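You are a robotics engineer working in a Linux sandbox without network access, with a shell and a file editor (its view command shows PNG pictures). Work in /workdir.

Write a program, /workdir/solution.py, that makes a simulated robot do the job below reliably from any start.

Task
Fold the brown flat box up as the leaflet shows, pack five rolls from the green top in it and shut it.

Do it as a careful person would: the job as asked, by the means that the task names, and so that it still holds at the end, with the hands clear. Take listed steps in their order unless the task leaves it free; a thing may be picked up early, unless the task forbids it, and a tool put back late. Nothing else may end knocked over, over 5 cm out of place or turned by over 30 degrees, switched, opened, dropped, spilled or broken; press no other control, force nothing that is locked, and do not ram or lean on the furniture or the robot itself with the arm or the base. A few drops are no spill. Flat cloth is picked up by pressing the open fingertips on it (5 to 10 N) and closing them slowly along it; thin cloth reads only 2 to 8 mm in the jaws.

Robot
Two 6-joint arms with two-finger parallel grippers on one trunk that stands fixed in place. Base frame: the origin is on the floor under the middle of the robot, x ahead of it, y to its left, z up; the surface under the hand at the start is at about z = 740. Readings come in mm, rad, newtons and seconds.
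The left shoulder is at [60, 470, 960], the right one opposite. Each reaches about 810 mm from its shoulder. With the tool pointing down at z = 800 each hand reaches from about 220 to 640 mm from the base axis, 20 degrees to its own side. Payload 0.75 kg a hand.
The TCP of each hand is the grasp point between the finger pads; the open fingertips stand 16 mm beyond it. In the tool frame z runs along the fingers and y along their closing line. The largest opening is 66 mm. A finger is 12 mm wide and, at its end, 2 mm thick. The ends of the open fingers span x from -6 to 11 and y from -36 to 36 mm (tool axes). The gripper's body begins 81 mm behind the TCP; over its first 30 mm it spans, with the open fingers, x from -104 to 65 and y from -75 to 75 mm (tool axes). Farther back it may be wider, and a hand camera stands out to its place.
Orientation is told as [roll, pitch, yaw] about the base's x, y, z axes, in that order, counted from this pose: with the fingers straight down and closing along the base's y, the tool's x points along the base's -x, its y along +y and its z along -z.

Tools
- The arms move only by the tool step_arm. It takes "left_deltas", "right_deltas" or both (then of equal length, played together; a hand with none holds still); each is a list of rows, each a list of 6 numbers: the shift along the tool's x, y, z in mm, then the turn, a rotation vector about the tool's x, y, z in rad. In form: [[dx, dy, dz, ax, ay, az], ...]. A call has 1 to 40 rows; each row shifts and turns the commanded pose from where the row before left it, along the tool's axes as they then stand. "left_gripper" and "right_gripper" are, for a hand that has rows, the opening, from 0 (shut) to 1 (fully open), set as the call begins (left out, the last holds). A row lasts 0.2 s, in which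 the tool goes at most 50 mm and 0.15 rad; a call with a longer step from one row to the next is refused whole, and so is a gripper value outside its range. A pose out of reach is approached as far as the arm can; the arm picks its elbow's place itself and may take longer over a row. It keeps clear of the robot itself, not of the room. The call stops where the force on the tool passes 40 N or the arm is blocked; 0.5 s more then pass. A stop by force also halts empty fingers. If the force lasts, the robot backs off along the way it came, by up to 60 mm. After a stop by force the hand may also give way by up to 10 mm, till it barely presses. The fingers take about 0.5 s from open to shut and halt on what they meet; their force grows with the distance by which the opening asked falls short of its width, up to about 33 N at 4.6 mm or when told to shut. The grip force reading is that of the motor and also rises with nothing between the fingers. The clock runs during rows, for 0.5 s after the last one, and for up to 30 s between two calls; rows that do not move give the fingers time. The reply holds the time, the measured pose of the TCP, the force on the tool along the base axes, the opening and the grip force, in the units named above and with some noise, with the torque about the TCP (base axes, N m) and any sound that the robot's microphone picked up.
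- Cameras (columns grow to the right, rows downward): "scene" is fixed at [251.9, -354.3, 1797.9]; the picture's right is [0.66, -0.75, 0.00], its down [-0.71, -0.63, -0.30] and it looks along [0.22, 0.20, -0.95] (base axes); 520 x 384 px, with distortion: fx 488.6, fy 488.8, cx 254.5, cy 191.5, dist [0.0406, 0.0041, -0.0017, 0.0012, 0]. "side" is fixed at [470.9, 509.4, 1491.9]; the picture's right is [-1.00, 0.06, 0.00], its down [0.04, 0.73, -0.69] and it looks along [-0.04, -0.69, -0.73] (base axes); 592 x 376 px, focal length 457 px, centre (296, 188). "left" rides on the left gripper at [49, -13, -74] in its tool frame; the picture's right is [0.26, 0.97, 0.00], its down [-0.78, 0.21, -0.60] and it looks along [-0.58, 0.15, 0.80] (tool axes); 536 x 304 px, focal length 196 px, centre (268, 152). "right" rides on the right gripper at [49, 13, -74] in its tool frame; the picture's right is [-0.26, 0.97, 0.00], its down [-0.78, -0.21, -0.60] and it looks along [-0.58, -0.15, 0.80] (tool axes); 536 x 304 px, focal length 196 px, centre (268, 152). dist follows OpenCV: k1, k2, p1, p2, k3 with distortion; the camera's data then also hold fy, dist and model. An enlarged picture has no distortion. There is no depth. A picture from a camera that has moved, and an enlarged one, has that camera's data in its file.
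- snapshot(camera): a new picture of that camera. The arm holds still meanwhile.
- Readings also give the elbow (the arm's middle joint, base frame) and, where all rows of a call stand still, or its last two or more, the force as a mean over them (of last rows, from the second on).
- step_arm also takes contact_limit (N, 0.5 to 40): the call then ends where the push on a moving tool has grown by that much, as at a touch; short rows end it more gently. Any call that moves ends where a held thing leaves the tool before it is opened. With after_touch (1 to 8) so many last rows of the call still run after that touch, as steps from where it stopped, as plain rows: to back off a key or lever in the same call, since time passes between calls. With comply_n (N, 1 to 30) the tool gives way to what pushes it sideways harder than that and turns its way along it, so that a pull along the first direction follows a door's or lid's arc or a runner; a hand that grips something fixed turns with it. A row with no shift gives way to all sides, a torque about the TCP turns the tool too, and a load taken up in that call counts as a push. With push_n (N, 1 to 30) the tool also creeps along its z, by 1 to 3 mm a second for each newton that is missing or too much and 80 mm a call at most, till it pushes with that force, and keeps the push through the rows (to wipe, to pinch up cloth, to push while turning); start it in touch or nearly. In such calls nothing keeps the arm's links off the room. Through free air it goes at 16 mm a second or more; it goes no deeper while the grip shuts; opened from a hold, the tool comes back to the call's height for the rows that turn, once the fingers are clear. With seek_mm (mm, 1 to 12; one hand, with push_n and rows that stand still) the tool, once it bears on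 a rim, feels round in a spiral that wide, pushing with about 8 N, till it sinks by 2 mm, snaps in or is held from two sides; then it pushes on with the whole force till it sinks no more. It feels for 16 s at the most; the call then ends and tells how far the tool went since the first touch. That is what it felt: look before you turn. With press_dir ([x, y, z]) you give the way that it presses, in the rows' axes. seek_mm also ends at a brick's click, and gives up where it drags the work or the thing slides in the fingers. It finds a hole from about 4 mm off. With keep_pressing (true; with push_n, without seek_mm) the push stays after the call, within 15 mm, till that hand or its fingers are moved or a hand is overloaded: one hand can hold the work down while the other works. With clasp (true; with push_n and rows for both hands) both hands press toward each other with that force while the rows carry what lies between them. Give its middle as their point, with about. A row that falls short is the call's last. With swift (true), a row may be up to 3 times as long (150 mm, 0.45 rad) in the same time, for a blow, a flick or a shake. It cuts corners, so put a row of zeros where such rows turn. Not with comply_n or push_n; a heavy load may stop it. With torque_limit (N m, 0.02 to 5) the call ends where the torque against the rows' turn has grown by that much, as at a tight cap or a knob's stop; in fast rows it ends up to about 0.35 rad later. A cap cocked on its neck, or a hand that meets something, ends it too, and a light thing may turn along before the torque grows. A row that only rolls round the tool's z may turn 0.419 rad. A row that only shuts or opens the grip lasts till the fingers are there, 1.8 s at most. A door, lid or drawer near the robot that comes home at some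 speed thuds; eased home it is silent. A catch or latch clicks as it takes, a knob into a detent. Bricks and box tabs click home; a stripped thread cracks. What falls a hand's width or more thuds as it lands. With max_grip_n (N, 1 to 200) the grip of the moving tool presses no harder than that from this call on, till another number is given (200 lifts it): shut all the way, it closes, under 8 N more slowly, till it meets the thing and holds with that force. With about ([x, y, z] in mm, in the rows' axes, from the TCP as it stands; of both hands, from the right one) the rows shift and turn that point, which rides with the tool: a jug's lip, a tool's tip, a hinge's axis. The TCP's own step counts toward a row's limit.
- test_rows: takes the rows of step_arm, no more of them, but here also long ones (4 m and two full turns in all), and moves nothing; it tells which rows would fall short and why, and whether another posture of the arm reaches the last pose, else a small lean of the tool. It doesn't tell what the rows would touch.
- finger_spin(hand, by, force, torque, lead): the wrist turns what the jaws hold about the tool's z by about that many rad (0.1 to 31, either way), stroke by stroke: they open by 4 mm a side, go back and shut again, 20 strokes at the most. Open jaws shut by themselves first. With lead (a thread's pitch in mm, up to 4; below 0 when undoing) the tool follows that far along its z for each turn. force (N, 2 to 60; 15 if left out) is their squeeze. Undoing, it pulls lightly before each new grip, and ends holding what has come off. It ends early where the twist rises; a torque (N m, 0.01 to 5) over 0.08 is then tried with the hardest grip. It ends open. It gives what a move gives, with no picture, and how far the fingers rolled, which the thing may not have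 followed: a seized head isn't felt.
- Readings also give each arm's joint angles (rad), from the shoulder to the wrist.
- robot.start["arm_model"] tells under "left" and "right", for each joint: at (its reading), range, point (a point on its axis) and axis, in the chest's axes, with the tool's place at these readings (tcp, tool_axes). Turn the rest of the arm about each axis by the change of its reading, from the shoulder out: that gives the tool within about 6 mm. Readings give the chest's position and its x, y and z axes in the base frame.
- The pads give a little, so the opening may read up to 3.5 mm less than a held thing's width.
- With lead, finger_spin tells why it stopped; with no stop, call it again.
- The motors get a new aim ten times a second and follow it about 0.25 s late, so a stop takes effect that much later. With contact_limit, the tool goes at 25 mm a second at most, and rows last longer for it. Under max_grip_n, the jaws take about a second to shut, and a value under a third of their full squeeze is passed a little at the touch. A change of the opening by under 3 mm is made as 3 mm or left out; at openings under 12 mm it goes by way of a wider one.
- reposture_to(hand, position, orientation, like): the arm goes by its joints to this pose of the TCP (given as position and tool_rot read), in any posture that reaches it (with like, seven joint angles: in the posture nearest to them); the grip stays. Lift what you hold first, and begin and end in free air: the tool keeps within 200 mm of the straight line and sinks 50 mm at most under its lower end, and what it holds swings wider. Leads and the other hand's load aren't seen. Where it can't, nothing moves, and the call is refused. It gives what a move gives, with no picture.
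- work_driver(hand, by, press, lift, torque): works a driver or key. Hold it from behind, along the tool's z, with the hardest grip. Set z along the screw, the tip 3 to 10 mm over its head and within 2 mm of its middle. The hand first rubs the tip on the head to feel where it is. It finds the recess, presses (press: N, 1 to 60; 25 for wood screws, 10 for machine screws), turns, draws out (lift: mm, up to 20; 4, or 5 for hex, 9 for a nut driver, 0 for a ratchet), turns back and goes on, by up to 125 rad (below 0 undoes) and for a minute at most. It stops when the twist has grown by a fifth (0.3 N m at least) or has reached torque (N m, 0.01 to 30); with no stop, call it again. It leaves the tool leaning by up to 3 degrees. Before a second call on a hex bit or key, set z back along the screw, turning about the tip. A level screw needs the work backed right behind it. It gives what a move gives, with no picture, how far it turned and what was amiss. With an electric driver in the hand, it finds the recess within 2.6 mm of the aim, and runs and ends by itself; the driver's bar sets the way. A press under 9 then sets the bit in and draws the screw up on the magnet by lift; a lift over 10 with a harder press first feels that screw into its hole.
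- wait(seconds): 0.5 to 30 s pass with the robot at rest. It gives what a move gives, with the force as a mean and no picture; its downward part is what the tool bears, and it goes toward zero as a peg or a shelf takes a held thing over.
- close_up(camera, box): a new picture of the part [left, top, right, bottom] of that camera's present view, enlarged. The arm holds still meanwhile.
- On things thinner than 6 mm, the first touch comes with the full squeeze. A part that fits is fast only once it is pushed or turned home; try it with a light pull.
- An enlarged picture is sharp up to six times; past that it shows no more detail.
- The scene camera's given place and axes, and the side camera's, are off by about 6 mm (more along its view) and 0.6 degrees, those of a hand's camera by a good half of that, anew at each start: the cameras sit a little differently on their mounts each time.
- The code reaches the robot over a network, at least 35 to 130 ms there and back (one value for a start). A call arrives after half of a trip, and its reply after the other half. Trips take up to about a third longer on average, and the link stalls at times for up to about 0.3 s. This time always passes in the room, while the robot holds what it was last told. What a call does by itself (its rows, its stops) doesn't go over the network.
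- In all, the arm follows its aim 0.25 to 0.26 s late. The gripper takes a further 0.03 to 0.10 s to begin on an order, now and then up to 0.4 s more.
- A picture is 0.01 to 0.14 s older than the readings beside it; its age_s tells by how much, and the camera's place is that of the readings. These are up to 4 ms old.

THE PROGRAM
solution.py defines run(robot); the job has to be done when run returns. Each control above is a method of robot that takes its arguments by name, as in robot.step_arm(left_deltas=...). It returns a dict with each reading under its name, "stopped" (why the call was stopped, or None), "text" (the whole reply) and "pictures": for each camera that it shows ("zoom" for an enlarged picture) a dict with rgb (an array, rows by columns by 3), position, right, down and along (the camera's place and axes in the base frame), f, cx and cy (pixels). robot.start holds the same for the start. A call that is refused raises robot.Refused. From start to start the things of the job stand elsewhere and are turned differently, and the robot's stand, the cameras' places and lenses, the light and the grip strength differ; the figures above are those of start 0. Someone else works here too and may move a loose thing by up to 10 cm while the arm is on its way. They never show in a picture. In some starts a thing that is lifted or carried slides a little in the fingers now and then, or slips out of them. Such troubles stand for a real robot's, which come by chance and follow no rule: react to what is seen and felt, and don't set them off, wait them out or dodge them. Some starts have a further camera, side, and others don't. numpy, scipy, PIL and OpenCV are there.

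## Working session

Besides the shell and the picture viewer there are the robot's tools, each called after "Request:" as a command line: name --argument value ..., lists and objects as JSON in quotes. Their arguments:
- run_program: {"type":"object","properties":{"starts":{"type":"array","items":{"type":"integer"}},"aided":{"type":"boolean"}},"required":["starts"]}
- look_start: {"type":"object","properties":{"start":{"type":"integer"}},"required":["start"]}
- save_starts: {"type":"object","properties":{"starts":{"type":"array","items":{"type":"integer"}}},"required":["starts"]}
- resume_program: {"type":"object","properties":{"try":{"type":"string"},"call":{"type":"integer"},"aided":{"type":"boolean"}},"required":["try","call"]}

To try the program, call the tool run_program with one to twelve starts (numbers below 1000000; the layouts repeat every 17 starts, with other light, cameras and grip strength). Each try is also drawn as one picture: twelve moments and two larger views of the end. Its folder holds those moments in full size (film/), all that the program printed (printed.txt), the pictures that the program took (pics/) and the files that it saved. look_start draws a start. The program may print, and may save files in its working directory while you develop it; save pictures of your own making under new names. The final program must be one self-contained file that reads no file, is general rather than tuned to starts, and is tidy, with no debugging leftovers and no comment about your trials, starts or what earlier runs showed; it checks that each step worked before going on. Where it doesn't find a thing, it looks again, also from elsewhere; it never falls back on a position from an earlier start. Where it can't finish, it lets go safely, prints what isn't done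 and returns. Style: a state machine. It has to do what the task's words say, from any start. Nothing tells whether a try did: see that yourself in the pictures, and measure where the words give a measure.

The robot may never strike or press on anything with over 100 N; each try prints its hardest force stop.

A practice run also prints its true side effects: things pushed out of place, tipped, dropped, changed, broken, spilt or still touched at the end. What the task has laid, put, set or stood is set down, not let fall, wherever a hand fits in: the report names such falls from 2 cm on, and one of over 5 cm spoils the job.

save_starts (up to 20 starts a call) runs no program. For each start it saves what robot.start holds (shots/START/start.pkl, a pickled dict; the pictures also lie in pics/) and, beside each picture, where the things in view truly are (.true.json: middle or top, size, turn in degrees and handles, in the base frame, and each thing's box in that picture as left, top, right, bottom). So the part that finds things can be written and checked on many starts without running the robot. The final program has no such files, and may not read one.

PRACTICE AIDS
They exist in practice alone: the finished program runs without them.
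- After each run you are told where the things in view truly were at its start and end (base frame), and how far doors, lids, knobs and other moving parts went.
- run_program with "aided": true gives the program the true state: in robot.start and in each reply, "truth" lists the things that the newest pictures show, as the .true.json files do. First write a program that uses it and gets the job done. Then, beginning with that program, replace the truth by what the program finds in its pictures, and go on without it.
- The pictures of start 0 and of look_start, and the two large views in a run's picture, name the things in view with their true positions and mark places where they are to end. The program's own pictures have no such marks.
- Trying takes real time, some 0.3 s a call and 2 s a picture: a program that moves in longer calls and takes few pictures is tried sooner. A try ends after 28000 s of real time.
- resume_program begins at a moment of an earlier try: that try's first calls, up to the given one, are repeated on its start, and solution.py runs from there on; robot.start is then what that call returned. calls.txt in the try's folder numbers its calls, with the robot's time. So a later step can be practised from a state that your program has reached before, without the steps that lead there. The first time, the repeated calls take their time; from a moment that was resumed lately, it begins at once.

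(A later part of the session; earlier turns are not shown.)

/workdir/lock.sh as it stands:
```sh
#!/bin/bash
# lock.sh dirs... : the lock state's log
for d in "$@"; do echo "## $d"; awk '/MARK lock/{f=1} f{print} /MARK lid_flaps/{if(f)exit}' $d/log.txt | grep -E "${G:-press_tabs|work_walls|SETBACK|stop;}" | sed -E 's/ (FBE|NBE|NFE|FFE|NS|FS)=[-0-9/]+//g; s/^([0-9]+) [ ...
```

```bash
cd /workdir; for s in 1 5 7 11 15; do echo "## $s"; awk '/MARK lock/{f=1} f{print} /SETBACK lock/{if(f)exit}' runs/103_start$s/log.txt | tail -n 7 | grep -v "stop;\|SETBACK" | sed -E 's/ (FBE|NBE|NFE|FFE|NS|FS)=[-0-9/]+//g; s/^([0-9]+) [0-9]+s /\1 /; s/:[0-9]{4}//; s/press_tabs_home/P/; s/work_walls/W/; s/front=9[01] //' | cut -c1-190; done; for s in 2 4 13 16; do N=7 ./lock.sh runs/103_start$s | grep -v " P R[34] .*z" | head -6; done
```

```text
## 1
522 P R1 tip 85,80,65 miss 1,1,2 w14 g0 F-10,-11,4 | inner=109 rim=70 box 391 -86 -1 UP 746 1 
523 P R1 tip 85,80,63 miss 1,1,0 w14 g0 F-8,-8,3 | inner=109 rim=69 box 391 -86 -1 UP 746 2 
524 P R8 tip 85,80,60 miss 1,1,4 w14 g0 F4,8,12 | inner=109 rim=71 box 391 -85 0 UP 746 3 
525 P R7 tip 85,79,59 miss 1,-0,4 w14 g0 F-4,3,20 | inner=107 rim=73 box 390 -86 -1 UP 747 3 
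526 W L4 tip -45,81,12 miss -4,0,-7 w9 g20 F-6,17,6 | inner=99 rim=82 box 389 -85 -1 [heard: click, click]
527 W L2 tip -44,81,12 miss -4,1,-7 w20 g0 F-2,4,-0 | inner=96 rim=84 box 389 -85 -2 [left hand out of reach, approached as far as the arm can: row 1 (row 1: the arm can't take that pose fro
## 5
459 P R1 tip 86,82,69 miss 2,3,6 w14 g0 F2,2,4 | inner=110 rim=70 box 396 -72 -1 UP 744 0 
460 P R1 tip 83,80,64 miss -1,1,1 w14 g0 F2,3,4 | inner=110 rim=70 box 396 -72 -1 UP 744 0 
461 P R8 tip 85,78,59 miss 1,-1,3 w14 g0 F-0,1,12 | inner=109 rim=71 box 396 -72 -1 UP 744 1 
462 P R7 tip 86,76,58 miss 2,-3,3 w14 g0 F12,16,20 | inner=105 rim=75 box 396 -72 -1 UP 744 1 
463 W L4 tip -48,79,17 miss -2,-1,-3 w9 g22 F-3,13,12 | inner=98 rim=83 box 395 -71 -1 [heard: click, click]
464 W L2 tip -48,79,17 miss -1,-1,-3 w20 g0 F-0,2,0 | inner=94 rim=85 box 395 -71 -1 [left hand out of reach, approached as far as the arm can: row 1 (row 1: the arm can't take that pose fro
## 7
451 P R7 tip 86,78,56 miss 2,-1,1 w14 g0 F0,8,18 | inner=120 rim=60 box 391 -83 -4 UP 746 2 
452 W L4 tip -48,80,12 miss -5,-1,-8 w10 g20 F-6,17,4 | inner=120 rim=60 box 388 -82 -6 
453 W L4 tip -47,81,15 miss -3,-2,-5 w16 g21 F-8,23,6 | inner=120 rim=60 box 388 -85 -7 UP 744 1 
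454 W L3 tip -44,82,17 miss -0,-1,-3 w22 g21 F-10,28,8 | inner=120 rim=60 box 389 -87 -9 UP 744 2 
455 W L2 tip -44,83,17 miss -0,-1,-3 w22 g9 F-3,5,1 | inner=120 rim=60 box 390 -87 -9 UP 744 1 [stopped: stopped in row 1 (left hand): the arm was blocked (hand on the other arm); ]
## 11
509 P R8 tip 84,83,56 miss 0,1,0 w14 g0 F4,7,9 | inner=119 rim=60 box 385 -76 -3 UP 745 2 
510 P R7 tip 84,82,56 miss 0,-0,1 w14 g0 F3,10,19 | inner=119 rim=60 box 384 -77 -3 UP 745 2 
511 W L4 tip -45,78,14 miss -2,-1,-5 w9 g33 F-8,18,6 | inner=119 rim=61 box 384 -79 -4 UP 745 2 
512 W L4 tip -43,78,16 miss -0,-3,-4 w14 g33 F-8,23,6 | inner=118 rim=61 box 386 -82 -5 UP 745 2 
513 W L3 tip -40,76,16 miss 3,-6,-4 w18 g27 F7,-15,-2 | inner=119 rim=61 box 390 -86 -5 UP 745 2 [stopped: stopped in row 3 (left hand): the arm was blocked (hand on the other arm); ]
## 15
428 P R8 tip 84,81,60 miss 0,2,4 w14 g0 F8,8,17 | inner=120 rim=59 box 389 -82 -1 
429 P R7 tip 84,81,60 miss 0,2,5 w14 g0 F9,15,26 | inner=120 rim=60 box 389 -83 -1 
430 W L4 tip -41,79,16 miss 0,-1,-3 w9 g29 F-8,22,3 | inner=114 rim=66 box 387 -82 -2 
431 W L4 tip -39,79,18 miss 2,-2,-2 w14 g29 F-11,27,4 | inner=108 rim=72 box 387 -85 -3 UP 743 1 
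432 W L3 tip -37,77,21 miss 4,-5,1 w10 g29 F7,-16,2 | inner=110 rim=70 box 402 -79 6 UP 744 2 [stopped: stopped in row 3 (left hand): the arm was blocked (hand on the other arm); ]
## runs/103_start2
429 P R7 tip 85,78,58 miss 1,-1,3 w13 g0 F10,14,18 | inner=110 rim=70 box 402 -86 0 UP 744 1 
430 W L4 tip -46,80,17 miss -2,-1,-3 w9 g33 F-1,11,6 | inner=103 rim=78 box 401 -85 -1 
431 W L4 tip -47,81,17 miss -2,-2,-3 w11 g33 F-5,17,8 | inner=97 rim=83 box 400 -85 0 [heard: click, click]
432 W L2 tip -54,84,8 miss -9,1,-11 w20 g1 F-5,13,5 | inner=97 rim=82 box 399 -84 0 
433 W L3 tip -50,82,14 miss -5,2,-5 w20 g0 F7,-18,-6 | inner=97 rim=82 box 399 -84 0 
## runs/103_start4
470 P R7 tip 86,78,60 miss 2,-1,5 w13 g0 F2,8,19 | inner=109 rim=72 box 392 -87 -2 UP 746 2 
471 W L4 tip -48,78,14 miss -5,-2,-6 w9 g30 F-7,17,6 | inner=102 rim=79 box 391 -87 -3 
472 W L4 tip -47,77,15 miss -4,-4,-5 w12 g34 F-8,22,9 | inner=97 rim=84 box 392 -89 -3 [heard: click, click]
473 W L2 tip -48,81,13 miss -5,-1,-7 w20 g1 F-3,8,10 | inner=91 rim=89 box 392 -89 -3 
474 W L3 tip -47,82,13 miss -4,3,-6 w20 g0 F7,-17,-5 | inner=88 rim=91 box 390 -87 -5 
## runs/103_start13
464 P R8 tip 86,80,60 miss 2,1,4 w14 g0 F-2,1,12 | inner=108 rim=72 box 397 -85 -3 UP 747 3 
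465 P R7 tip 86,79,60 miss 2,-0,5 w13 g0 F12,17,19 | inner=105 rim=75 box 397 -85 -3 UP 747 3 
466 W L4 tip -48,84,10 miss -3,1,-10 w9 g19 F-3,11,5 | inner=98 rim=83 box 396 -83 -4 [heard: click, click]
467 W L2 tip -52,88,5 miss -7,5,-15 w20 g0 F-7,15,7 | inner=92 rim=88 box 396 -83 -4 
468 W L2 tip -52,80,13 miss -7,-1,-6 w20 g0 F8,-16,-6 | inner=90 rim=89 box 396 -83 -4 
## runs/103_start16
467 P R7 tip 87,75,58 miss 3,-4,3 w14 g0 F0,6,20 | inner=108 rim=72 box 380 -82 -1 UP 745 2 
468 W L4 tip -43,79,14 miss -2,0,-6 w9 g33 F-2,12,8 | inner=101 rim=79 box 380 -81 -2 
469 W L4 tip -45,78,13 miss -4,-1,-6 w11 g34 F-3,14,7 | inner=97 rim=84 box 379 -82 -1 [heard: click, click]
470 W L2 tip -50,80,6 miss -8,1,-13 w20 g0 F0,-1,3 | inner=96 rim=83 box 382 -81 -2 
471 W L3 tip -46,78,14 miss -5,2,-5 w20 g0 F5,-15,-6 | inner=96 rim=83 box 382 -81 -2 
```

```bash
cd /workdir; ls; wc -l src/*; cat src/6_job.py
```

```text
build.py
dev
ed.py
l.sh
last.sh
lk.py
lock.sh
mock.py
mock_extra.py
p.sh
passes.py
pics
r.sh
runs
seg.sh
shots
shut.sh
solution.py
src
src_070
src_082
src_101
start0
sum.sh
tmp
v.sh
   268 src/1_geometry.py
   358 src/2_vision.py
   119 src/3_world.py
   232 src/4_rig.py
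   192 src/5_moves.py
   799 src/6_job.py
   118 src/dev.py
    17 src/x1.py
  2103 total
# ------------------------------------------------------------------------------------------------------------- job

PARKED = {"left": frame(DOWN, (300, 430, 1000)), "right": frame(DOWN, (300, -600, 1000))}
SIDES_PLACE = on_table(420, -255)
FOLDING_PLACE = on_table(395, -85)
ROLL_AREA = (220, -260), (700, 340)
ROLL_SEATS = ((48, -43), (-48, -43), (48, 37), (-48, 37), (0, -3))
EARS = {end: [f"{side} {end} ear" for side in ("near", "far")] for end in ("back", "front")}
EAR_SWEEP = 168
LID_FLAPS = {"near wing": (93, 165), "far wing": (93, 165), "tuck": (55, 125)}
LOCKED = {**front_folds(90, 180), "near side": 89, "far side": 89, "near front ear": 90, "far front ear": 90}
OPEN_FRONTS = [front_folds(front, lip) for front in range(0, 93, 6) for lip in range(0, 73, 8)]
OPEN_FRONTS += [{"front": front, "rim": rim, "inner": inner}
                for front in range(30, 93, 6) for rim in (36, 50) for inner in (44, 56, 68)]
FRONT_OPTIONS = OPEN_FRONTS + [front_folds(90, 180)]
LOCK_OPTIONS = [{**LOCKED, **option, "near side": 76, "far side": 76} for option in OPEN_FRONTS] + [LOCKED]
LID_GUESSES = [{"back": back, "lid": lid} for back, lid in ((0, 0), (24, 0), (45, 15), (52, 47), (88, 90))]
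LID_OPTIONS = [{"back": back, "lid": lid} for back in range(0, 91, 6) for lid in range(0, 97, 6)]


def options_for(name):
    return [{name: fold} for fold in range(0, 101, 3)]


class Job:
    """The state machine. Each state does one step, checks it and gives the next state."""

    def __init__(self, robot):
        self.robot, self.world = robot, World()
        self.left, self.right = (Hand(name, robot, self.world) for name in ("left", "right"))
        self.left.other, self.right.other = self.right, self.left
        self.scene = View("scene", robot.start["pictures"]["scene"])
        self.rolls, self.green, self.packed = [], None, []
        self.pinning = None

    # ---- looking

    def park(self, *hands):
        for hand in hands or (self.left, self.right):
            if apart(hand.goal, PARKED[hand.name])[0] > 20:
                hand.travel(PARKED[hand.name], OPEN, above=230)

    def scene_view(self, points=None):
        """A picture from the scene camera, enlarged to the part that holds the points if there are any."""
        if points is None:
            picture = self.robot.snapshot(camera="scene")["pictures"]["scene"]
        else:
            self.scene.pose = self.world.camera(self.scene)
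            at = self.scene.project(points)
            part = np.clip([*at.min(0), *at.max(0)], 0, [*self.scene.size] * 2)
            picture = self.robot.close_up(camera="scene", box=[int(v) for v in part])["pictures"]["zoom"]
        view = View("scene", picture)
        view.pose = self.world.camera(view)
        return view

    def locate(self, yaws, guesses=({},)):
        """Finds the box anywhere in the scene camera's picture, with the best of some guesses at its folds."""
        self.park()
        view = self.scene_view()
        near = self.world.x[:2] if self.world.x[:2].any() else vec(450, -200)
        found = [(*find_box(view, {**self.world.folds(), **guess}, near, yaws), guess) for guess in guesses]
        place, quality, guess = max(found, key=lambda entry: entry[1])
        if quality < 0.3:
            raise Setback("the box is not in the picture")
        for index, (value, sigma) in enumerate(zip(place, (20, 20, 0.06))):
            self.world.reset(index, value, sigma)
        self.world.expect(guess, 8)
        self.world.see(view)

    def observe(self, hand, options=(), slack=4.0, earlier=()):
        """Looks at the box with a hand's camera; it may have slid by about `slack` since the last look."""
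        self.world.loosen(slack, slack / 4)
        view = hand.look()
        if not (self.world.see(view, options, 12, earlier) or self.world.see(view, options, 40, earlier)):
            raise Setback("the box does not look as expected")
        return view

    def look_from(self, hand, pose, options=(), slack=4.0, above=110, earlier=()):
        pose = within_reach(hand.name, pose)
        if pose is None:
            raise Setback("the box is out of reach")
        hand.travel(pose, OPEN, above)
        return self.observe(hand, options, slack, earlier)

    def calibrate(self, hand, centre, views):
        """Looks at the box in several postures, which tells how far off the arm's joints read."""
        for offset, toward, tilt, spin in views:
            tip = apply(self.world.box(), centre) + offset
            back = unit((SHOULDER[hand.name] - tip) * (1, 1, 0))
            while spare_reach(hand.name, pointing(tip, toward, tilt, spin)) < 20:
                tip = tip + 10 * back
            self.look_from(hand, pointing(tip, toward, tilt, spin), slack=0.3)

    def list_rolls(self):
        """Finds the rolls on the green top and maps where the top is free."""
        self.park()
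        grid = level_grid(*ROLL_AREA, 5, TABLE_Z)
        views = [self.scene_view(grid[::10, ::10].reshape(-1, 3))]
        self.left.travel(pointing(vec(500, 230, TABLE_Z + 220)), OPEN)
        views.append(self.left.look())
        self.rolls, green = [], np.zeros(grid.shape[:2], bool)
        for view in views:
            if len(self.rolls) + len(self.packed) < ROLLS:
                self.rolls += [roll for roll in find_rolls(view, *ROLL_AREA) if not self.in_box(roll)
                               and all(np.linalg.norm(roll - other) > 45 for other in self.rolls)]
            card, seen = view.from_above(view.card, grid)
            green |= (card < -0.3) & seen
        for roll in self.rolls:
            green |= np.linalg.norm(grid[..., :2] - roll, axis=2) < ROLL_RADIUS + 14
        green = cv2.morphologyEx(green.astype(np.uint8), cv2.MORPH_CLOSE, np.ones((3, 3), np.uint8))
        margin = 5 * cv2.distanceTransform(green, cv2.DIST_L2, 5)
        self.green = [grid[margin > least][:, :2] for least in (ROLL_RADIUS + 10, ROLL_RADIUS - 2)]

    def rolls_in_box(self):
        view = self.look_from(self.left, self.world.box() @ pointing(vec(-40, 85, 125), -70, 5))
        middle = self.world.x[:2]
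        return [roll for roll in find_rolls(view, middle - 110, middle + 110, TABLE_Z + CARD, 1.0)
                if self.in_box(roll)]

    def in_box(self, point):
        return (np.abs(apply(inverse(self.world.box()), vec(*point, 0))[:2]) < (106, 81)).all()

    # ---- holding and shifting the box

    def pin(self, hand):
        """Holds the base down with a hand's open fingertips, leaning away from the other hand."""
        if self.pinning is hand:
            return
        self.unpin()
        end = -1 if hand is self.right else 1

        def pose(height):
            return self.world.box() @ pointing(vec(0, 68 * end, height + 2.3), -90 * end, 28, 180)

        hand.other.travel(self.world.box() @ pointing(vec(0, -200 * end, 110), 90 * end, 20))
        hand.travel(pose(90), 46, settle=1, tolerance=3)
        hand.move([pose(10)], step=25, settle=1)
        self.pinning = hand
        hand.send(hand.plan([pose(2)], 4, 0.1) + hand.plan([pose(1)], 0.3, 0.1, 22))

    def unpin(self):
        hand, self.pinning = self.pinning, None
        if hand:
            start = hand.goal
            hand.send(hand.plan([up(5) @ start], 2, 0.1) + hand.plan([up(95) @ start], 30, 0.1))

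    def drag_blank(self):
        """Shifts and turns the flat blank, with the fingertips pressed on it, until its near side lies handy."""
        hand = self.right
        for _ in range(4):
            turned = on_table(*self.world.x[:2], np.clip(self.world.x[2], -0.15, 0.5))
            nearest = apply(turned, np.vstack(list(CORNERS.values())))[:, 0].min()
            by = max(266 - apply(turned, vec(-160, 0, 0))[0], min(200 - nearest, 0))
            askew = apart(turned, self.world.box())[1] > 9
            if -30 < by < 10 and not askew:
                return

            def pose(height, k=0.0):
                held = pointing(vec(0, -230 if askew else -40, height))
                return between(self.world.box(), shift(by, 0, 0) @ turned, k) @ held

            self.look_from(hand, pose(70))
            hand.move([pose(10)], step=20)
            hand.send(hand.plan([pose(2)], 4, 0.1) + hand.plan([pose(1)], 0.5, 0.1, 10)
                      + hand.plan([pose(1, k) for k in (0.3, 0.6, 1)], 12, 0.05, 10)
                      + hand.plan([pose(5, 1)], 2, 0.1) + hand.plan([pose(70, 1)], 30, 0.1))
            self.locate(self.world.x[2] + np.radians(np.arange(-60, 61, 4)))

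    def bring(self, goal, mm=14, degrees=4):
        """Slides the box by its near side wall until it stands at the goal."""
        hand = self.right
        for _ in range(3):
            distance, angle = apart(self.world.box(), goal)
            if distance < mm and angle < degrees:
                return
            self.unpin()
            self.park(self.left)
            across, fold = Across(hand, "near side"), max(self.world.fold("near side"), 84)

            def pose(width, lift=0.0):
                return up(lift) @ across.middle(36 * xz(fold) - HALF * EZ, fold - 90, width)

            hand.travel(pose(40, 45), 40)
            self.observe(hand)
            hand.move([pose(40)], step=15, settle=1)
            hand.push([pose(2)], 0)
            start = self.world.box()
            path = [between(start, goal, k) @ inverse(start) @ pose(2, 1.5) for k in np.linspace(0, 1, 6)]
            hand.push(path + [up(-1.5) @ path[-1]], step=20, twist=0.06)
            self.world.moved_to(goal)
            hand.set_width(40, rows=1)
            hand.move([pose(40, 70)])
            self.observe(hand, slack=8)
        raise Setback("the box does not come to its place")

    def hold_front(self, along, lean):
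        """Takes the locked front wall in the left hand's jaws."""
        hand = self.left
        across = Across(hand, "front", along, lean)
        hand.travel(across.middle(vec(-3.5, 0, 75), 0, 36), 36)
        self.observe(hand)
        hand.move([across.middle(vec(-3.5, 0, 14), 0, 36)], step=15, settle=1)
        hand.set_width(0)
        if not 5 < hand.width < 14:
            raise Setback("the front wall is not in the jaws")

    def let_front_go(self):
        self.left.set_width(34, grip=FULL_GRIP)
        self.left.move([up(65) @ self.left.goal])

    # ---- folding

    def measure_flap(self, across, name):
        """Gives a flap's fold, seen from high up outside its crease and from inside."""
        views = []
        for out, height, back, slack in ((50, 190, 50, 12), (-55, 110, 60, 0.5)):
            pose = across.middle(vec(out, 0, height), 0, OPEN) @ shift(back, 0, 0)
            views.append(self.look_from(across.hand, pose, options_for(name), slack, earlier=views))
        return self.world.fold(name)

    def fold_flap(self, name, enough, last):
        """Folds a flap over with the right hand, pass by pass, until it stays up by itself."""
        hand, reached = self.right, 0.0
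        for _ in range(10):
            across = Across(hand, name, FLAP_ALONG[name])
            if self.measure_flap(across, name) >= enough - (6 if reached > last - 5 else 0):
                return
            work = FlapPass(across, name)
            hand.move([work.over(70), work.over()], work.width)
            self.observe(hand, slack=0.5)
            work = FlapPass(across, name)
            work.land()
            reached = work.fold(last)
            self.world.expect({name: max(rest_after(reached), work.start)}, 10)
            self.world.expect({ear: self.world.fold(ear) for ear in carried_by([name]) - {name}}, 1.5)
        raise Setback(f"the {name} does not stay up")

    def sweep_ear(self, hand, name):
        """Turns an ear in, far past its place. The finger pushes low, so that the side wall doesn't give instead."""
        def pose(fold):
            return ear_pose(hand, name, fold)

        astride = ear_pose(hand, name, 0, OPEN, 32)
        hand.travel(up(65) @ astride, OPEN)
        self.observe(hand, slack=1)
        hand.move([up(10) @ ear_pose(hand, name, 0, OPEN, 32)], step=20, settle=1, tolerance=2)
        hand.push([ear_pose(hand, name, 0, gap=6)], 20, step=4, settle=1)
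        for folds in np.split(np.linspace(0, EAR_SWEEP, 18), 6):
            hand.push([pose(fold) for fold in folds], step=6)
        hand.push([pose(EAR_SWEEP + 6)], step=8)
        hand.push([pose(fold) for fold in np.linspace(EAR_SWEEP, 75, 6)] + [up(75) @ pose(75)], step=15)
        self.world.expect({name: 85, PANELS[name][0]: 72}, 6)

    def turn_ears_in(self, hand, end):
        self.bring(FOLDING_PLACE, 20, 6)
        self.pin(hand.other)
        for name in EARS[end]:
            for _ in range(3):
                if self.world.fold(name) > 72:
                    break
                self.sweep_ear(hand, name)
                self.look_from(hand, self.world.box() @ ear_view(name), options_for(name))
            else:
                raise Setback(f"the {name} does not stay in")

    def look_at_front(self):
        """Gives the folds of the front wall and of its lip, the rim with the inner wall."""
        across = Across(self.left, "front")
        self.look_from(self.left, across.outer(vec(75, 0, 120), -5) @ shift(45, 0, 0), FRONT_OPTIONS)
        return max(self.world.fold("front"), 0), max(self.world.fold("rim") + self.world.fold("inner"), 0)

    def lift_front(self, front, lip):
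        """Goes under the raised lip and carries the front wall upright."""
        hand = self.left
        across = Across(hand, "front")

        def outer(point):
            return across.outer(point, -35)

        depth = min((lip_point(front, lip, 57.5)[2] - 2) / sin(50), 32)
        path = [lip_point(front + b, l, 57.5) - depth * xz(max(front + b + l, 50)) for b, l in ((0, lip), (0, 35), (5, 50))]
        hand.travel(outer(path[0] + vec(45, 0, 25)), OPEN)
        hand.move([outer(path[0] + vec(20, 0, 1)), outer(path[0] + vec(4, 0, 0))], step=10, settle=1)
        rise = ((10, 45, 20), (20, 42, 14), (35, 38, 14), (50, 36, 14), (65, 36, 14), (80, 36, 14), (94, 36, 14))
        path += [lip_point(*stage) for stage in rise if stage[0] > front + 5]
        hand.push([outer(point) for point in path], step=5)
        back = lip_point(70, 30, 14), lip_point(50, 25, 14), lip_point(45, 22, 14, 25), lip_point(45, 22, 70, 45)
        hand.push([outer(point) for point in back], step=10)
        self.world.expect(front_folds(40, 24), 10)
        self.world.expect({name: self.world.fold(name) - 5 for name in ("near side", "far side")}, 6)

    def hold_side(self, name, press=0):
        """Takes a side wall in the right hand's jaws and holds it a little past upright."""
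< truncated lines 330-514 >
...spot in () if take is None else spots:
                put = self.hold_for(hand, spot, tilt, others)
                if put is not None:
                    return take, put, spot
        raise Setback("a roll cannot be carried to its place")

    def carry(self, hand, roll, spots, others, lift):
        """Takes a roll, lifts it by so much and sets it down on one of the spots; gives that spot."""
        for _ in range(4):
            aimed, take = roll, self.plan_carry(hand, roll, spots, others)[0]
            hand.travel(up(55 if self.in_box(roll) else 45) @ take, OPEN, above=100)
            seen = [found for found in find_rolls(hand.look(), aimed - 110, aimed + 110, take[2, 3] - 23, 1.0)
                    if all(np.linalg.norm(found - other) > 25 for other in others)]
            if not seen:
                raise Setback("a roll is not where it was")
            roll = min(seen, key=lambda found: np.linalg.norm(found - aimed))
            if np.linalg.norm(roll - aimed) < 20:
                break
        take, put, spot = self.plan_carry(hand, roll, spots, others)
        hand.move([up(22) @ take], settle=1, tolerance=2)
        hand.move([take], step=15, settle=1)
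        hand.set_width(0)
        if not 48 < hand.width < 57:
            raise Setback("the roll is not in the jaws")
        hand.taken_at = take
        hand.travel(up(lift) @ put, above=lift + 23, settle=1, tolerance=2)
        self.set_down(hand, put)
        return spot

    @staticmethod
    def set_down(hand, pose):
        hand.move([up(1) @ pose], step=15, settle=1)
        hand.taken_at, held = None, hand.width > 46
        hand.set_width(60, rows=1)
        hand.move([up(70) @ pose])
        if not held:
            raise Setback("the roll has slipped from the jaws")

    def shift_roll(self, hand, index, allowed, cost):
        """Carries a roll low over the top to the best of the allowed spots that is free."""
        others = self.rolls[:index] + self.rolls[index + 1:]
        spots = [spot for area in self.green for spot in sorted(filter(allowed, area), key=cost)
                 if all(np.linalg.norm(spot - other) > 63 for other in others)]
        self.rolls[index] = self.carry(hand, self.rolls[index], spots, others, 27)

    @staticmethod
    def is_aside(point, margin=0):
        return (point - margin > (270, 165)).all() and np.linalg.norm(point - SHOULDER["left"][:2]) + margin < 650

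    def put_rolls_aside(self):
        """Brings all rolls on the top to the left, off the place where the box is folded and near the left hand."""
        for index in sorted(range(len(self.rolls)), key=lambda i: -self.rolls[i][1]):
            if self.is_aside(self.rolls[index]):
                continue
            left, right = (np.linalg.norm(self.rolls[index] - SHOULDER[name][:2]) for name in ("left", "right"))
            if left > max(right, 680):
                self.park(self.left)
                self.shift_roll(self.right, index, lambda spot: spot[0] > 330,
                                lambda spot: np.linalg.norm(spot - (380, -10)))
                self.park(self.right)
            self.shift_roll(self.left, index, lambda spot: self.is_aside(spot, 12),
                            lambda spot: 5 * abs(spot[1] - 210) + spot[0])

    # ---- states

    def survey(self):
        self.locate(np.radians(np.arange(-180, 180, 4)))
        self.calibrate(self.right, vec(0, -70, 0), (((-60, -50, 115), 80, 0, 0), ((-20, 70, 95), 110, 20, -90),
                                                    ((-100, 40, 95), -140, 18, -130)))
        self.park(self.right)
        self.calibrate(self.left, vec(0, 150, 0), (((-20, 90, 115), -80, 20, 0), ((-90, 70, 95), -60, 15, -45),
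                                                   ((20, 70, 90), -70, 35, 50)))
        return "clear"

    def clear(self):
        for _ in range(3):
            self.list_rolls()
            if len(self.rolls) < ROLLS:
                raise Setback(f"only {len(self.rolls)} rolls are to be seen")
            if all(self.is_aside(roll) for roll in self.rolls):
                return "near_side"
            self.put_rolls_aside()
        raise Setback("the rolls do not stay aside")

    def near_side(self):
        self.park(self.left)
        if self.world.fold("near side") < 30:
            self.drag_blank()
        self.fold_flap("near side", 78, 148)
        return "far_side"

    def far_side(self):
        self.bring(SIDES_PLACE)
        self.fold_flap("far side", 78, 148)
        return "lip"

    def lip(self):
        self.bring(SIDES_PLACE, 35, 12)
        self.fold_flap("rim", 20, 64)
        return "back_ears"

    def back_ears(self):
        self.turn_ears_in(self.right, "back")
        return "front_ears"

    def front_ears(self):
        self.turn_ears_in(self.left, "front")
        return "front_wall"

    def front_wall(self):
        self.bring(FOLDING_PLACE, 30, 10)
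        self.pin(self.right)
        for _ in range(4):
            front, lip = self.look_at_front()
            if lip > 150:
                self.unpin()
                self.right.travel(self.world.box() @ pointing(vec(84, -60, 110), 90, 24, 180))
                self.hold_front(-50, -22)
                return "lock"
            if front > 26:
                return "lip_over"
            self.lift_front(front, max(lip, 15))
        raise Setback("the front wall does not stay up")

    def lip_over(self):
        self.roll_lip_over()
        self.push_lip_down()
        return "lock"

    def lock(self):
        if self.clicks < 2:
            self.press_tabs_home()
        self.let_front_go()
        front, lip = self.look_at_front()
        if front < 84 or lip < 150 or self.clicks < 2:
            raise Setback("the front wall has not locked")
        self.world.expect(LOCKED, 1)
        return "lid_flaps"

    def lid_flaps(self):
        self.park(self.left)
        for name, (enough, last) in LID_FLAPS.items():
            if self.world.fold(name) < enough - 6:
                self.bring(on_table(418, -110), 60 if name != "near wing" or self.world.x[0] > 408 else 8, 10)
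                self.fold_flap(name, enough, last)
        return "to_rolls"

    def to_rolls(self):
        self.bring(FOLDING_PLACE, 50, 10)
        self.right.travel(self.world.box() @ pointing(vec(0, -220, 110), 90, 20), OPEN)
        self.hold_front(-40, -22)
        start, held = self.world.box(), self.left.goal
        goal = on_table(395, min(60, *(roll[1] - 148 for roll in self.rolls)))
        self.left.push([up(1) @ between(start, goal, k) @ inverse(start) @ held for k in (0.3, 0.6, 1)],
                       step=15, settle=1)
        self.world.moved_to(goal)
        self.let_front_go()
        return "back_wall"

    def back_wall(self):
        for _ in range(3):
            if self.look_at_lid()[0] > 15:
                self.park(self.right)
                return "pack"
            self.crease_back()
        raise Setback("the lid does not stay off the top")

    def crease_back(self):
        """Tips the empty box forward, goes under the lid and raises it once, so that it stays off the top."""
        left, right = self.left, self.right
        self.hold_front(0, 0)
        across, box, held = Across(right, "back"), self.world.box(), left.goal
        right.travel(across.inner(vec(250, 0, 40), -45, 20), 20, above=150)

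        def tipped(angle):
            return box @ about(vec(0, 83, 0), turn_deg(-EX, angle)) @ inverse(box) @ held

        left.push([tipped(angle) for angle in (5, 10, 17)], twist=0.06)
        right.push([paddle(across, back, lid, width=20) for back, lid in ((14, 0), (20, 2), (25, 4))], step=16)
        left.push([tipped(angle) for angle in (12, 6, 0)], twist=0.06, press=3)
        rise = (33, 7), (42, 9), (52, 11), (62, 12), (72, 12), (80, 12)
        right.push([paddle(across, back, lid, width=20) for back, lid in rise], step=14)
        right.push([paddle(across, back, lid, width=20) for back, lid in rise[-2::-1] + ((22, 3), (12, 0))]
                   + [across.inner(vec(260, 0, 45), -45, 20)], step=20)
        self.let_front_go()
        self.world.expect({"back": 24, "lid": 0}, 8)

    def look_at_lid(self):
        """Gives the folds of the back wall and of the lid."""
        self.look_from(self.right, self.world.box() @ pointing(vec(-150, -170, 200), 20, 5), LID_OPTIONS, above=200)
        return self.world.fold("back"), self.world.fold("lid")

    def pack(self):
        for _ in range(ROLLS + 3):
            inside = self.rolls_in_box()
            seats = {seat: apply(self.world.box(), vec(*seat, 0))[:2] for seat in ROLL_SEATS}
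            self.packed = [seat for seat in self.packed if any(np.linalg.norm(seats[seat] - roll) < 14 for roll in inside)]
            if len(self.packed) == ROLLS:
                return "shut"
            strays = [roll for roll in inside if all(np.linalg.norm(seats[seat] - roll) >= 14 for seat in self.packed)]
            if not (strays or self.rolls):
                self.list_rolls()
            if not (strays or self.rolls):
                raise Setback("a roll is missing")
            seat = next(seat for seat in ROLL_SEATS if seat not in self.packed)
            roll = strays[0] if strays else self.rolls.pop(0)
            others = [other for other in inside + self.rolls if other is not roll]
            self.carry(self.left, roll, [seats[seat]], others, 24 if strays else 62)
            self.packed.append(seat)
        raise Setback("the rolls do not stay in their places")

    def shut(self):
        back, lid = self.look_at_lid()
        front, behind = Across(self.left, "front"), Across(self.right, "back")
        self.look_from(self.left, poke(front, 125, 80, -35))
        self.left.move([poke(front, 100, 42), poke(front, 83, 42)], 0, step=12, settle=1)
        self.right.travel(behind.inner(vec(260, 0, 45), -45, 20), 20, above=200)
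        if lid < 25:
            self.swing_lid_up(behind, back + 0.7 * lid - 9)
        else:
            self.push_back_wall_up(behind, back, lid)
        for rise in (36, 30, 25):
            reached = self.lower_lid(behind, rise)
        if reached > 33:
            raise Setback("the lid's wings do not go in")
        self.tuck_in(front, behind, reached)
        for rise in (7, 3):
            self.lower_lid(behind, rise)
        off = paddle(behind, 90, 84, 48)
        self.right.send(self.right.plan([off], 1, 0.1) + self.right.plan([off @ shift(0, 0, -70)], 20, 0.1))
        self.world.expect({"back": 88, "lid": 90, "tuck": 88, "near wing": 88, "far wing": 88,
                           "near back ear": 90, "far back ear": 90}, 2)
        return "check"

    def check(self):
        hand = self.left

        def pose(height):
            return self.world.box() @ pointing(vec(0, 55, height), 0, 0, 90)

        self.park(self.right)
        for least in (-9, 3, 6):
            self.look_from(hand, self.world.box() @ pointing(vec(-30, 150, 110), -70, 10), LID_OPTIONS)
            gap = 180 - self.world.fold("back") - self.world.fold("lid")
            if gap > 14:
                break
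            if gap < least:
                self.park()
                return "done"
            hand.travel(pose(100), 50)
            hand.move([pose(90)], step=10, settle=1)
            hand.push([pose(60), pose(54)], step=4, press=2 + max(least, 0), settle=2)
            hand.send(hand.plan([pose(60)], 2, 0.1) + hand.plan([pose(110)], 25, 0.1))
        raise Setback("the lid does not stay shut")

    def let_go(self):
        """Sets down what is carried, opens both hands and lifts them clear."""
        self.pinning = None
        for hand in (self.left, self.right):
            hand.drop_plans()
            back, hand.taken_at = hand.taken_at, None
            if back is not None and hand.width > 46:
                hand.travel(up(30) @ back, above=90)
                self.set_down(hand, back)
            elif hand.pose[2, 3] < TABLE_Z + 130:
                hand.set_width(min(max(hand.width + 12, 30), OPEN), grip=FULL_GRIP)
                hand.move([hand.pose @ shift(0, 0, -75)], step=15)

    def recover(self, unsure):
        """Lets go, finds the box again and measures the folds that were being worked on."""
        self.let_go()
        guesses = LID_GUESSES if LID_OPTIONS in unsure else [{}]
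        self.locate(self.world.x[2] + np.radians(np.arange(-45, 46, 3)), guesses)
        if unsure:
            view = self.scene_view(apply(self.world.box(), level_grid((-190, -360), (191, 221), 20, 40).reshape(-1, 3)))
            for options in unsure:
                self.world.see(view, options, reach=24)


Step = collections.namedtuple("Step", "words retry unsure")
STEPS = {
    "survey": Step("finding the box", "survey", []),
    "clear": Step("putting the rolls aside", "clear", []),
    "near_side": Step("folding up the near side", "near_side", [options_for("near side")]),
    "far_side": Step("folding up the far side", "far_side", [options_for("far side")]),
    "lip": Step("creasing the front wall's lip", "lip", [FRONT_OPTIONS]),
    "back_ears": Step("turning in the back ears", "back_ears", [options_for(ear) for ear in EARS["back"]]),
    "front_ears": Step("turning in the front ears", "front_ears", [options_for(ear) for ear in EARS["front"]]),
    "front_wall": Step("folding up the front wall", "front_wall", [FRONT_OPTIONS]),
    "lip_over": Step("folding the lip over", "front_wall", [LOCK_OPTIONS]),
    "lock": Step("locking the front wall", "front_wall", [LOCK_OPTIONS]),
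    "lid_flaps": Step("folding the lid's flaps", "lid_flaps", [options_for(flap) for flap in LID_FLAPS]),
    "to_rolls": Step("bringing the box to the rolls", "to_rolls", []),
    "back_wall": Step("creasing the back wall", "back_wall", [LID_OPTIONS]),
    "pack": Step("packing the rolls", "pack", []),
    "shut": Step("shutting the lid", "shut", [LID_OPTIONS, options_for("tuck")]),
    "check": Step("pressing the lid home", "shut", [LID_OPTIONS, options_for("tuck")]),
}
TRIES = 6


def run(robot, job=None, state="survey"):
    job = job or Job(robot)
    setbacks, failed = collections.Counter(), None
    while state != "done" and max(setbacks.values(), default=0) < TRIES:
        try:
            if failed:
                job.recover(STEPS[failed].unsure)
            failed = None
            state = getattr(job, state)()
        except (Setback, robot.Refused) as trouble:
            failed = failed or state
            print(f"Setback in {STEPS[failed].words}: {trouble}")
            setbacks[failed] += 1
            state = STEPS[failed].retry
    if state == "done":
        print("The box is folded, packed with five rolls and shut.")
        return
    with contextlib.suppress(Setback, robot.Refused):
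        job.let_go()
        job.park()
    print("Not done:", ", ".join(step.words for step in list(STEPS.values())[list(STEPS).index(state):]))
```

```bash
cd /workdir; sed -n 325,520p src/6_job.py
```

```text
            hand.move([pose(vec(122, 0, 22), -42, 4)], step=15, settle=1)
            hand.push([pose(vec(90, 0, 24), -42, 4), pose(lip_point(30, lip, 33), -42, 4)], step=6)
            fold_to(((45, lip, -44), (65, max(lip, 25), -42), (85, max(lip, 30), -36)), 4)
            fold_to(((92, max(lip, 40), -32), (92, 60, -30)), 50)
            fold_to(((92, 82, -28),), 50)
            folds = front_folds(90, 82)
        else:
            hand.move([across.outer(vec(140, 0, 40), -42), across.outer(vec(70, 0, 24), -42)], OPEN, step=15, settle=1)
            hand.push([across.outer(vec(1, 0, 28), -42)], step=4, settle=1)
            hand.push([across.outer(vec(1, 0, 36), -28, 46)], 46, step=4)
        self.let_side_go("near side")
        self.hold_side("far side")
        self.let_side_go("far side")
        self.world.expect({**LOCKED, **folds, "front": 90}, 3)
        self.observe(self.right)

    def push_lip_down(self):
        """Leads the inner wall down to the front wall; where its edge jams, the jaws are rolled to lift it."""
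        hand = self.left
        across, press = Across(hand, "front", -50), 3.0

        def lead(fold, roll, r):
            point = lip_point(90, fold, r) + 3 * xz(roll) * np.clip((150 - fold) / 40, 0, 1)
            top = vec(HALF, 0, WALL) - point
            width = max(top[0] / cos(roll), top @ xz(roll - PAD_SLOPE))
            pose = across.inner(point, roll, width, np.interp(roll, (-20, 0), (-10, -22)))
            hand.push([pose], width if fold < 180 else 0, FULL_GRIP, step=4, twist=0.06, press=press,
                      at=-across.side * width / 2 * (fold < 150))
            return np.clip(press + 0.35 * (hand.pose[2, 3] - pose[2, 3]), -2, 9)

        def squeeze():
            width = max(hand.width + 6, 16)
            hand.push([across.inner(vec(-3.5 - width / 2, 0, 18), 0, width, -22)], width, twist=0.06, settle=1,
                      tolerance=4)
            hand.set_width(0, rows=3)

        for stage in ((92, -25, 36), (112, -20, 37), (130, -14, 38), (145, -8, 39), (160, -3, 40), (180, 0, 40)):
            press = lead(*stage)
        squeeze()
        for _ in range(2):
            if hand.width > 13:
                for stage in ((154, 6, 50), (160, 14, 52), (180, 14, 52)):
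                    press = lead(*stage)
                squeeze()
        if hand.width > 13:
            raise Setback("the inner wall does not come to the front wall")

    def press_tabs_home(self):
        """Presses on the ridge of the two front walls while the left hand works them, until the tabs click."""
        hand = self.right

        def pose(y, z):
            return self.world.box() @ pointing(vec(84, y, z), 90, 24, 180)

        def on_ridge():
            return hand.pose[2, 3] > pose(80, 51)[2, 3]

        self.world.expect(LOCKED, 0.5)
        self.world.expect({"rim": 70, "inner": 110}, 4)
        for y in (79, 82, 76):
            self.look_from(hand, pose(66, 100), slack=8)
            hand.move([pose(y, 63)], 14, step=6, settle=3, tolerance=1.5)
            hand.send(hand.plan([pose(y, 57)], 1.5, 0.1) + hand.plan([pose(y, 56)], 0.3, 0.1, 6))
            for z, press in ((55, 15), (54.7, 19), (54.4, 22)):
                if on_ridge() and self.clicks < 2:
                    with contextlib.suppress(Setback):
                        hand.push([pose(y, z)], step=0.15, press=press)
                if on_ridge() and self.clicks < 2:
                    self.work_walls()
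            if on_ridge():
                hand.send(hand.plan([pose(y, 57)], 1, 0.1) + hand.plan([pose(y, 75)], 10, 0.1))
            else:
                hand.drop_plans()
                hand.move([up(65) @ hand.pose], step=15)
            if self.clicks >= 2:
                break
        hand.move([pose(20, 110)])

    def work_walls(self):
        """Rolls the jaws that hold the two front walls, which drags the inner one down, and takes a new grip."""
        hand, held = self.left, self.left.goal
        for roll in (6, 12, 17):
            if self.clicks < 2:
                hand.push([about(held[:3, 3], turn_deg(self.world.box()[:3, 0], roll)) @ held], twist=0.03, press=4)
        hand.set_width(20, rows=2)
        hand.push([held], twist=0.08)
        if self.clicks < 2:
            hand.set_width(0, rows=3)

    @property
    def clicks(self):
        return self.left.clicks + self.right.clicks

    # ---- lid

    def swing_lid_up(self, across, low):
        """Goes under the open lid and carries it over the upright back wall."""
        hand = self.right
        hand.move([paddle(across, low, 0, width=20)], step=16)
        rise = [stage for stage in ((25, 4), (33, 7), (42, 9), (52, 11), (62, 12), (72, 12), (82, 12), (90, 13))
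                if stage[0] > low + 5]
        hand.push([paddle(across, *stage, width=np.interp(stage[0], (25, 55), (20, OPEN))) for stage in rise], OPEN,
                  step=14)
        for stages in (((22, 122), (29, 100), (35, 76)), ((40, 58), (46, 53))):
            hand.push([paddle(across, 90, lid, at) for lid, at in stages], step=8, settle=1)

    def push_back_wall_up(self, across, back, lid):
        """Sets the back wall upright under a lid that is folded already, and slides one finger up onto the lid."""
        hand = self.right
        path = [across.inner(44 * xz(fold) + 4.5 * EX, -45, 20) for fold in np.linspace(back - 30, 91, 6)]
        hand.move([shift(*across.frame[:3, 0] * 50) @ path[0], path[0]], step=25, settle=1)
        hand.push(path, step=5, settle=1)
        hand.push([across.inner(vec(3, 0, WALL + 2), -45, 20)], step=3)
        for at, width in ((8, 20), (22, 35), (36, 50), (50, OPEN)):
            hand.push([paddle(across, 90, lid + 4, at, width)], width, step=5)

    def lower_lid(self, across, rise):
        """Presses the lid down, as hard as its wings need, until it is open by this angle; gives the angle reached."""
        hand, goal, press = self.right, paddle(across, 90, 90 - rise, 48), self.right.press
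        fingertip = TIP - across.side * OPEN / 2 * EY
        for _ in range(4):
            hand.push([goal], step=3, press=press, at=-across.side * OPEN / 2)
            miss = (apply(hand.pose, fingertip) - apply(goal, fingertip)) @ across.frame[:3, :3] @ xz(90 - rise)
            if miss < 1.5 or press >= 18:
                break
            press = min(press + 0.6 * miss, 18)
        return rise + math.degrees(miss / 48)

    def tuck_in(self, front, behind, rise):
        """Holds the tuck flap bent in while the lid comes down, until its end is behind the front wall."""
        hand, tuck = self.left, self.world.fold("tuck")
        hand.move([poke(front, 115, 50), poke(front, 115, 105), poke(front, *tuck_face(rise, tuck, 32, 10))],
                  step=15, settle=1)
        for folds in ((tuck, 80, 100), (118,)):
            hand.push([poke(front, *tuck_face(rise, fold, 32)) for fold in folds], step=6, settle=1)
        for aim, fold, r in ((20, 118, 30), (16, 114, 27), (12, 108, 22)):
            rise = max(self.lower_lid(behind, aim), 12)
            hand.push([poke(front, *tuck_face(rise, fold, r))], step=4)
        hand.move([poke(front, 100, 68), poke(front, 130, 100)], step=15)

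    # ---- rolls

    def hold_for(self, hand, point, tilt, others):
        """The pose in which a hand has a roll at a point of the top or of the box, or None."""
        if not self.in_box(point):
            return roll_hold(hand.name, point, tilt, others)
        return roll_hold(hand.name, point, tilt, others, TABLE_Z + CARD,
                         lambda pose: clear_of_walls(self.world.box(), pose))

    def plan_carry(self, hand, roll, spots, others):
        """The least tilted poses in which to take a roll and to put it on the first of the spots within reach."""
        for tilt in range(0, 41, 4):
            take = self.hold_for(hand, roll, tilt, others)
            for spot in () if take is None else spots:
                put = self.hold_for(hand, spot, tilt, others)
                if put is not None:
                    return take, put, spot
        raise Setback("a roll cannot be carried to its place")

    def carry(self, hand, roll, spots, others, lift):
        """Takes a roll, lifts it by so much and sets it down on one of the spots; gives that spot."""
        for _ in range(4):
            aimed, take = roll, self.plan_carry(hand, roll, spots, others)[0]
            hand.travel(up(55 if self.in_box(roll) else 45) @ take, OPEN, above=100)
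            seen = [found for found in find_rolls(hand.look(), aimed - 110, aimed + 110, take[2, 3] - 23, 1.0)
                    if all(np.linalg.norm(found - other) > 25 for other in others)]
            if not seen:
                raise Setback("a roll is not where it was")
            roll = min(seen, key=lambda found: np.linalg.norm(found - aimed))
            if np.linalg.norm(roll - aimed) < 20:
                break
        take, put, spot = self.plan_carry(hand, roll, spots, others)
        hand.move([up(22) @ take], settle=1, tolerance=2)
        hand.move([take], step=15, settle=1)
        hand.set_width(0)
        if not 48 < hand.width < 57:
            raise Setback("the roll is not in the jaws")
        hand.taken_at = take
        hand.travel(up(lift) @ put, above=lift + 23, settle=1, tolerance=2)
        self.set_down(hand, put)
        return spot

    @staticmethod
    def set_down(hand, pose):
        hand.move([up(1) @ pose], step=15, settle=1)
        hand.taken_at, held = None, hand.width > 46
        hand.set_width(60, rows=1)
        hand.move([up(70) @ pose])
        if not held:
            raise Setback("the roll has slipped from the jaws")

    def shift_roll(self, hand, index, allowed, cost):
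        """Carries a roll low over the top to the best of the allowed spots that is free."""
        others = self.rolls[:index] + self.rolls[index + 1:]
        spots = [spot for area in self.green for spot in sorted(filter(allowed, area), key=cost)
                 if all(np.linalg.norm(spot - other) > 63 for other in others)]
```

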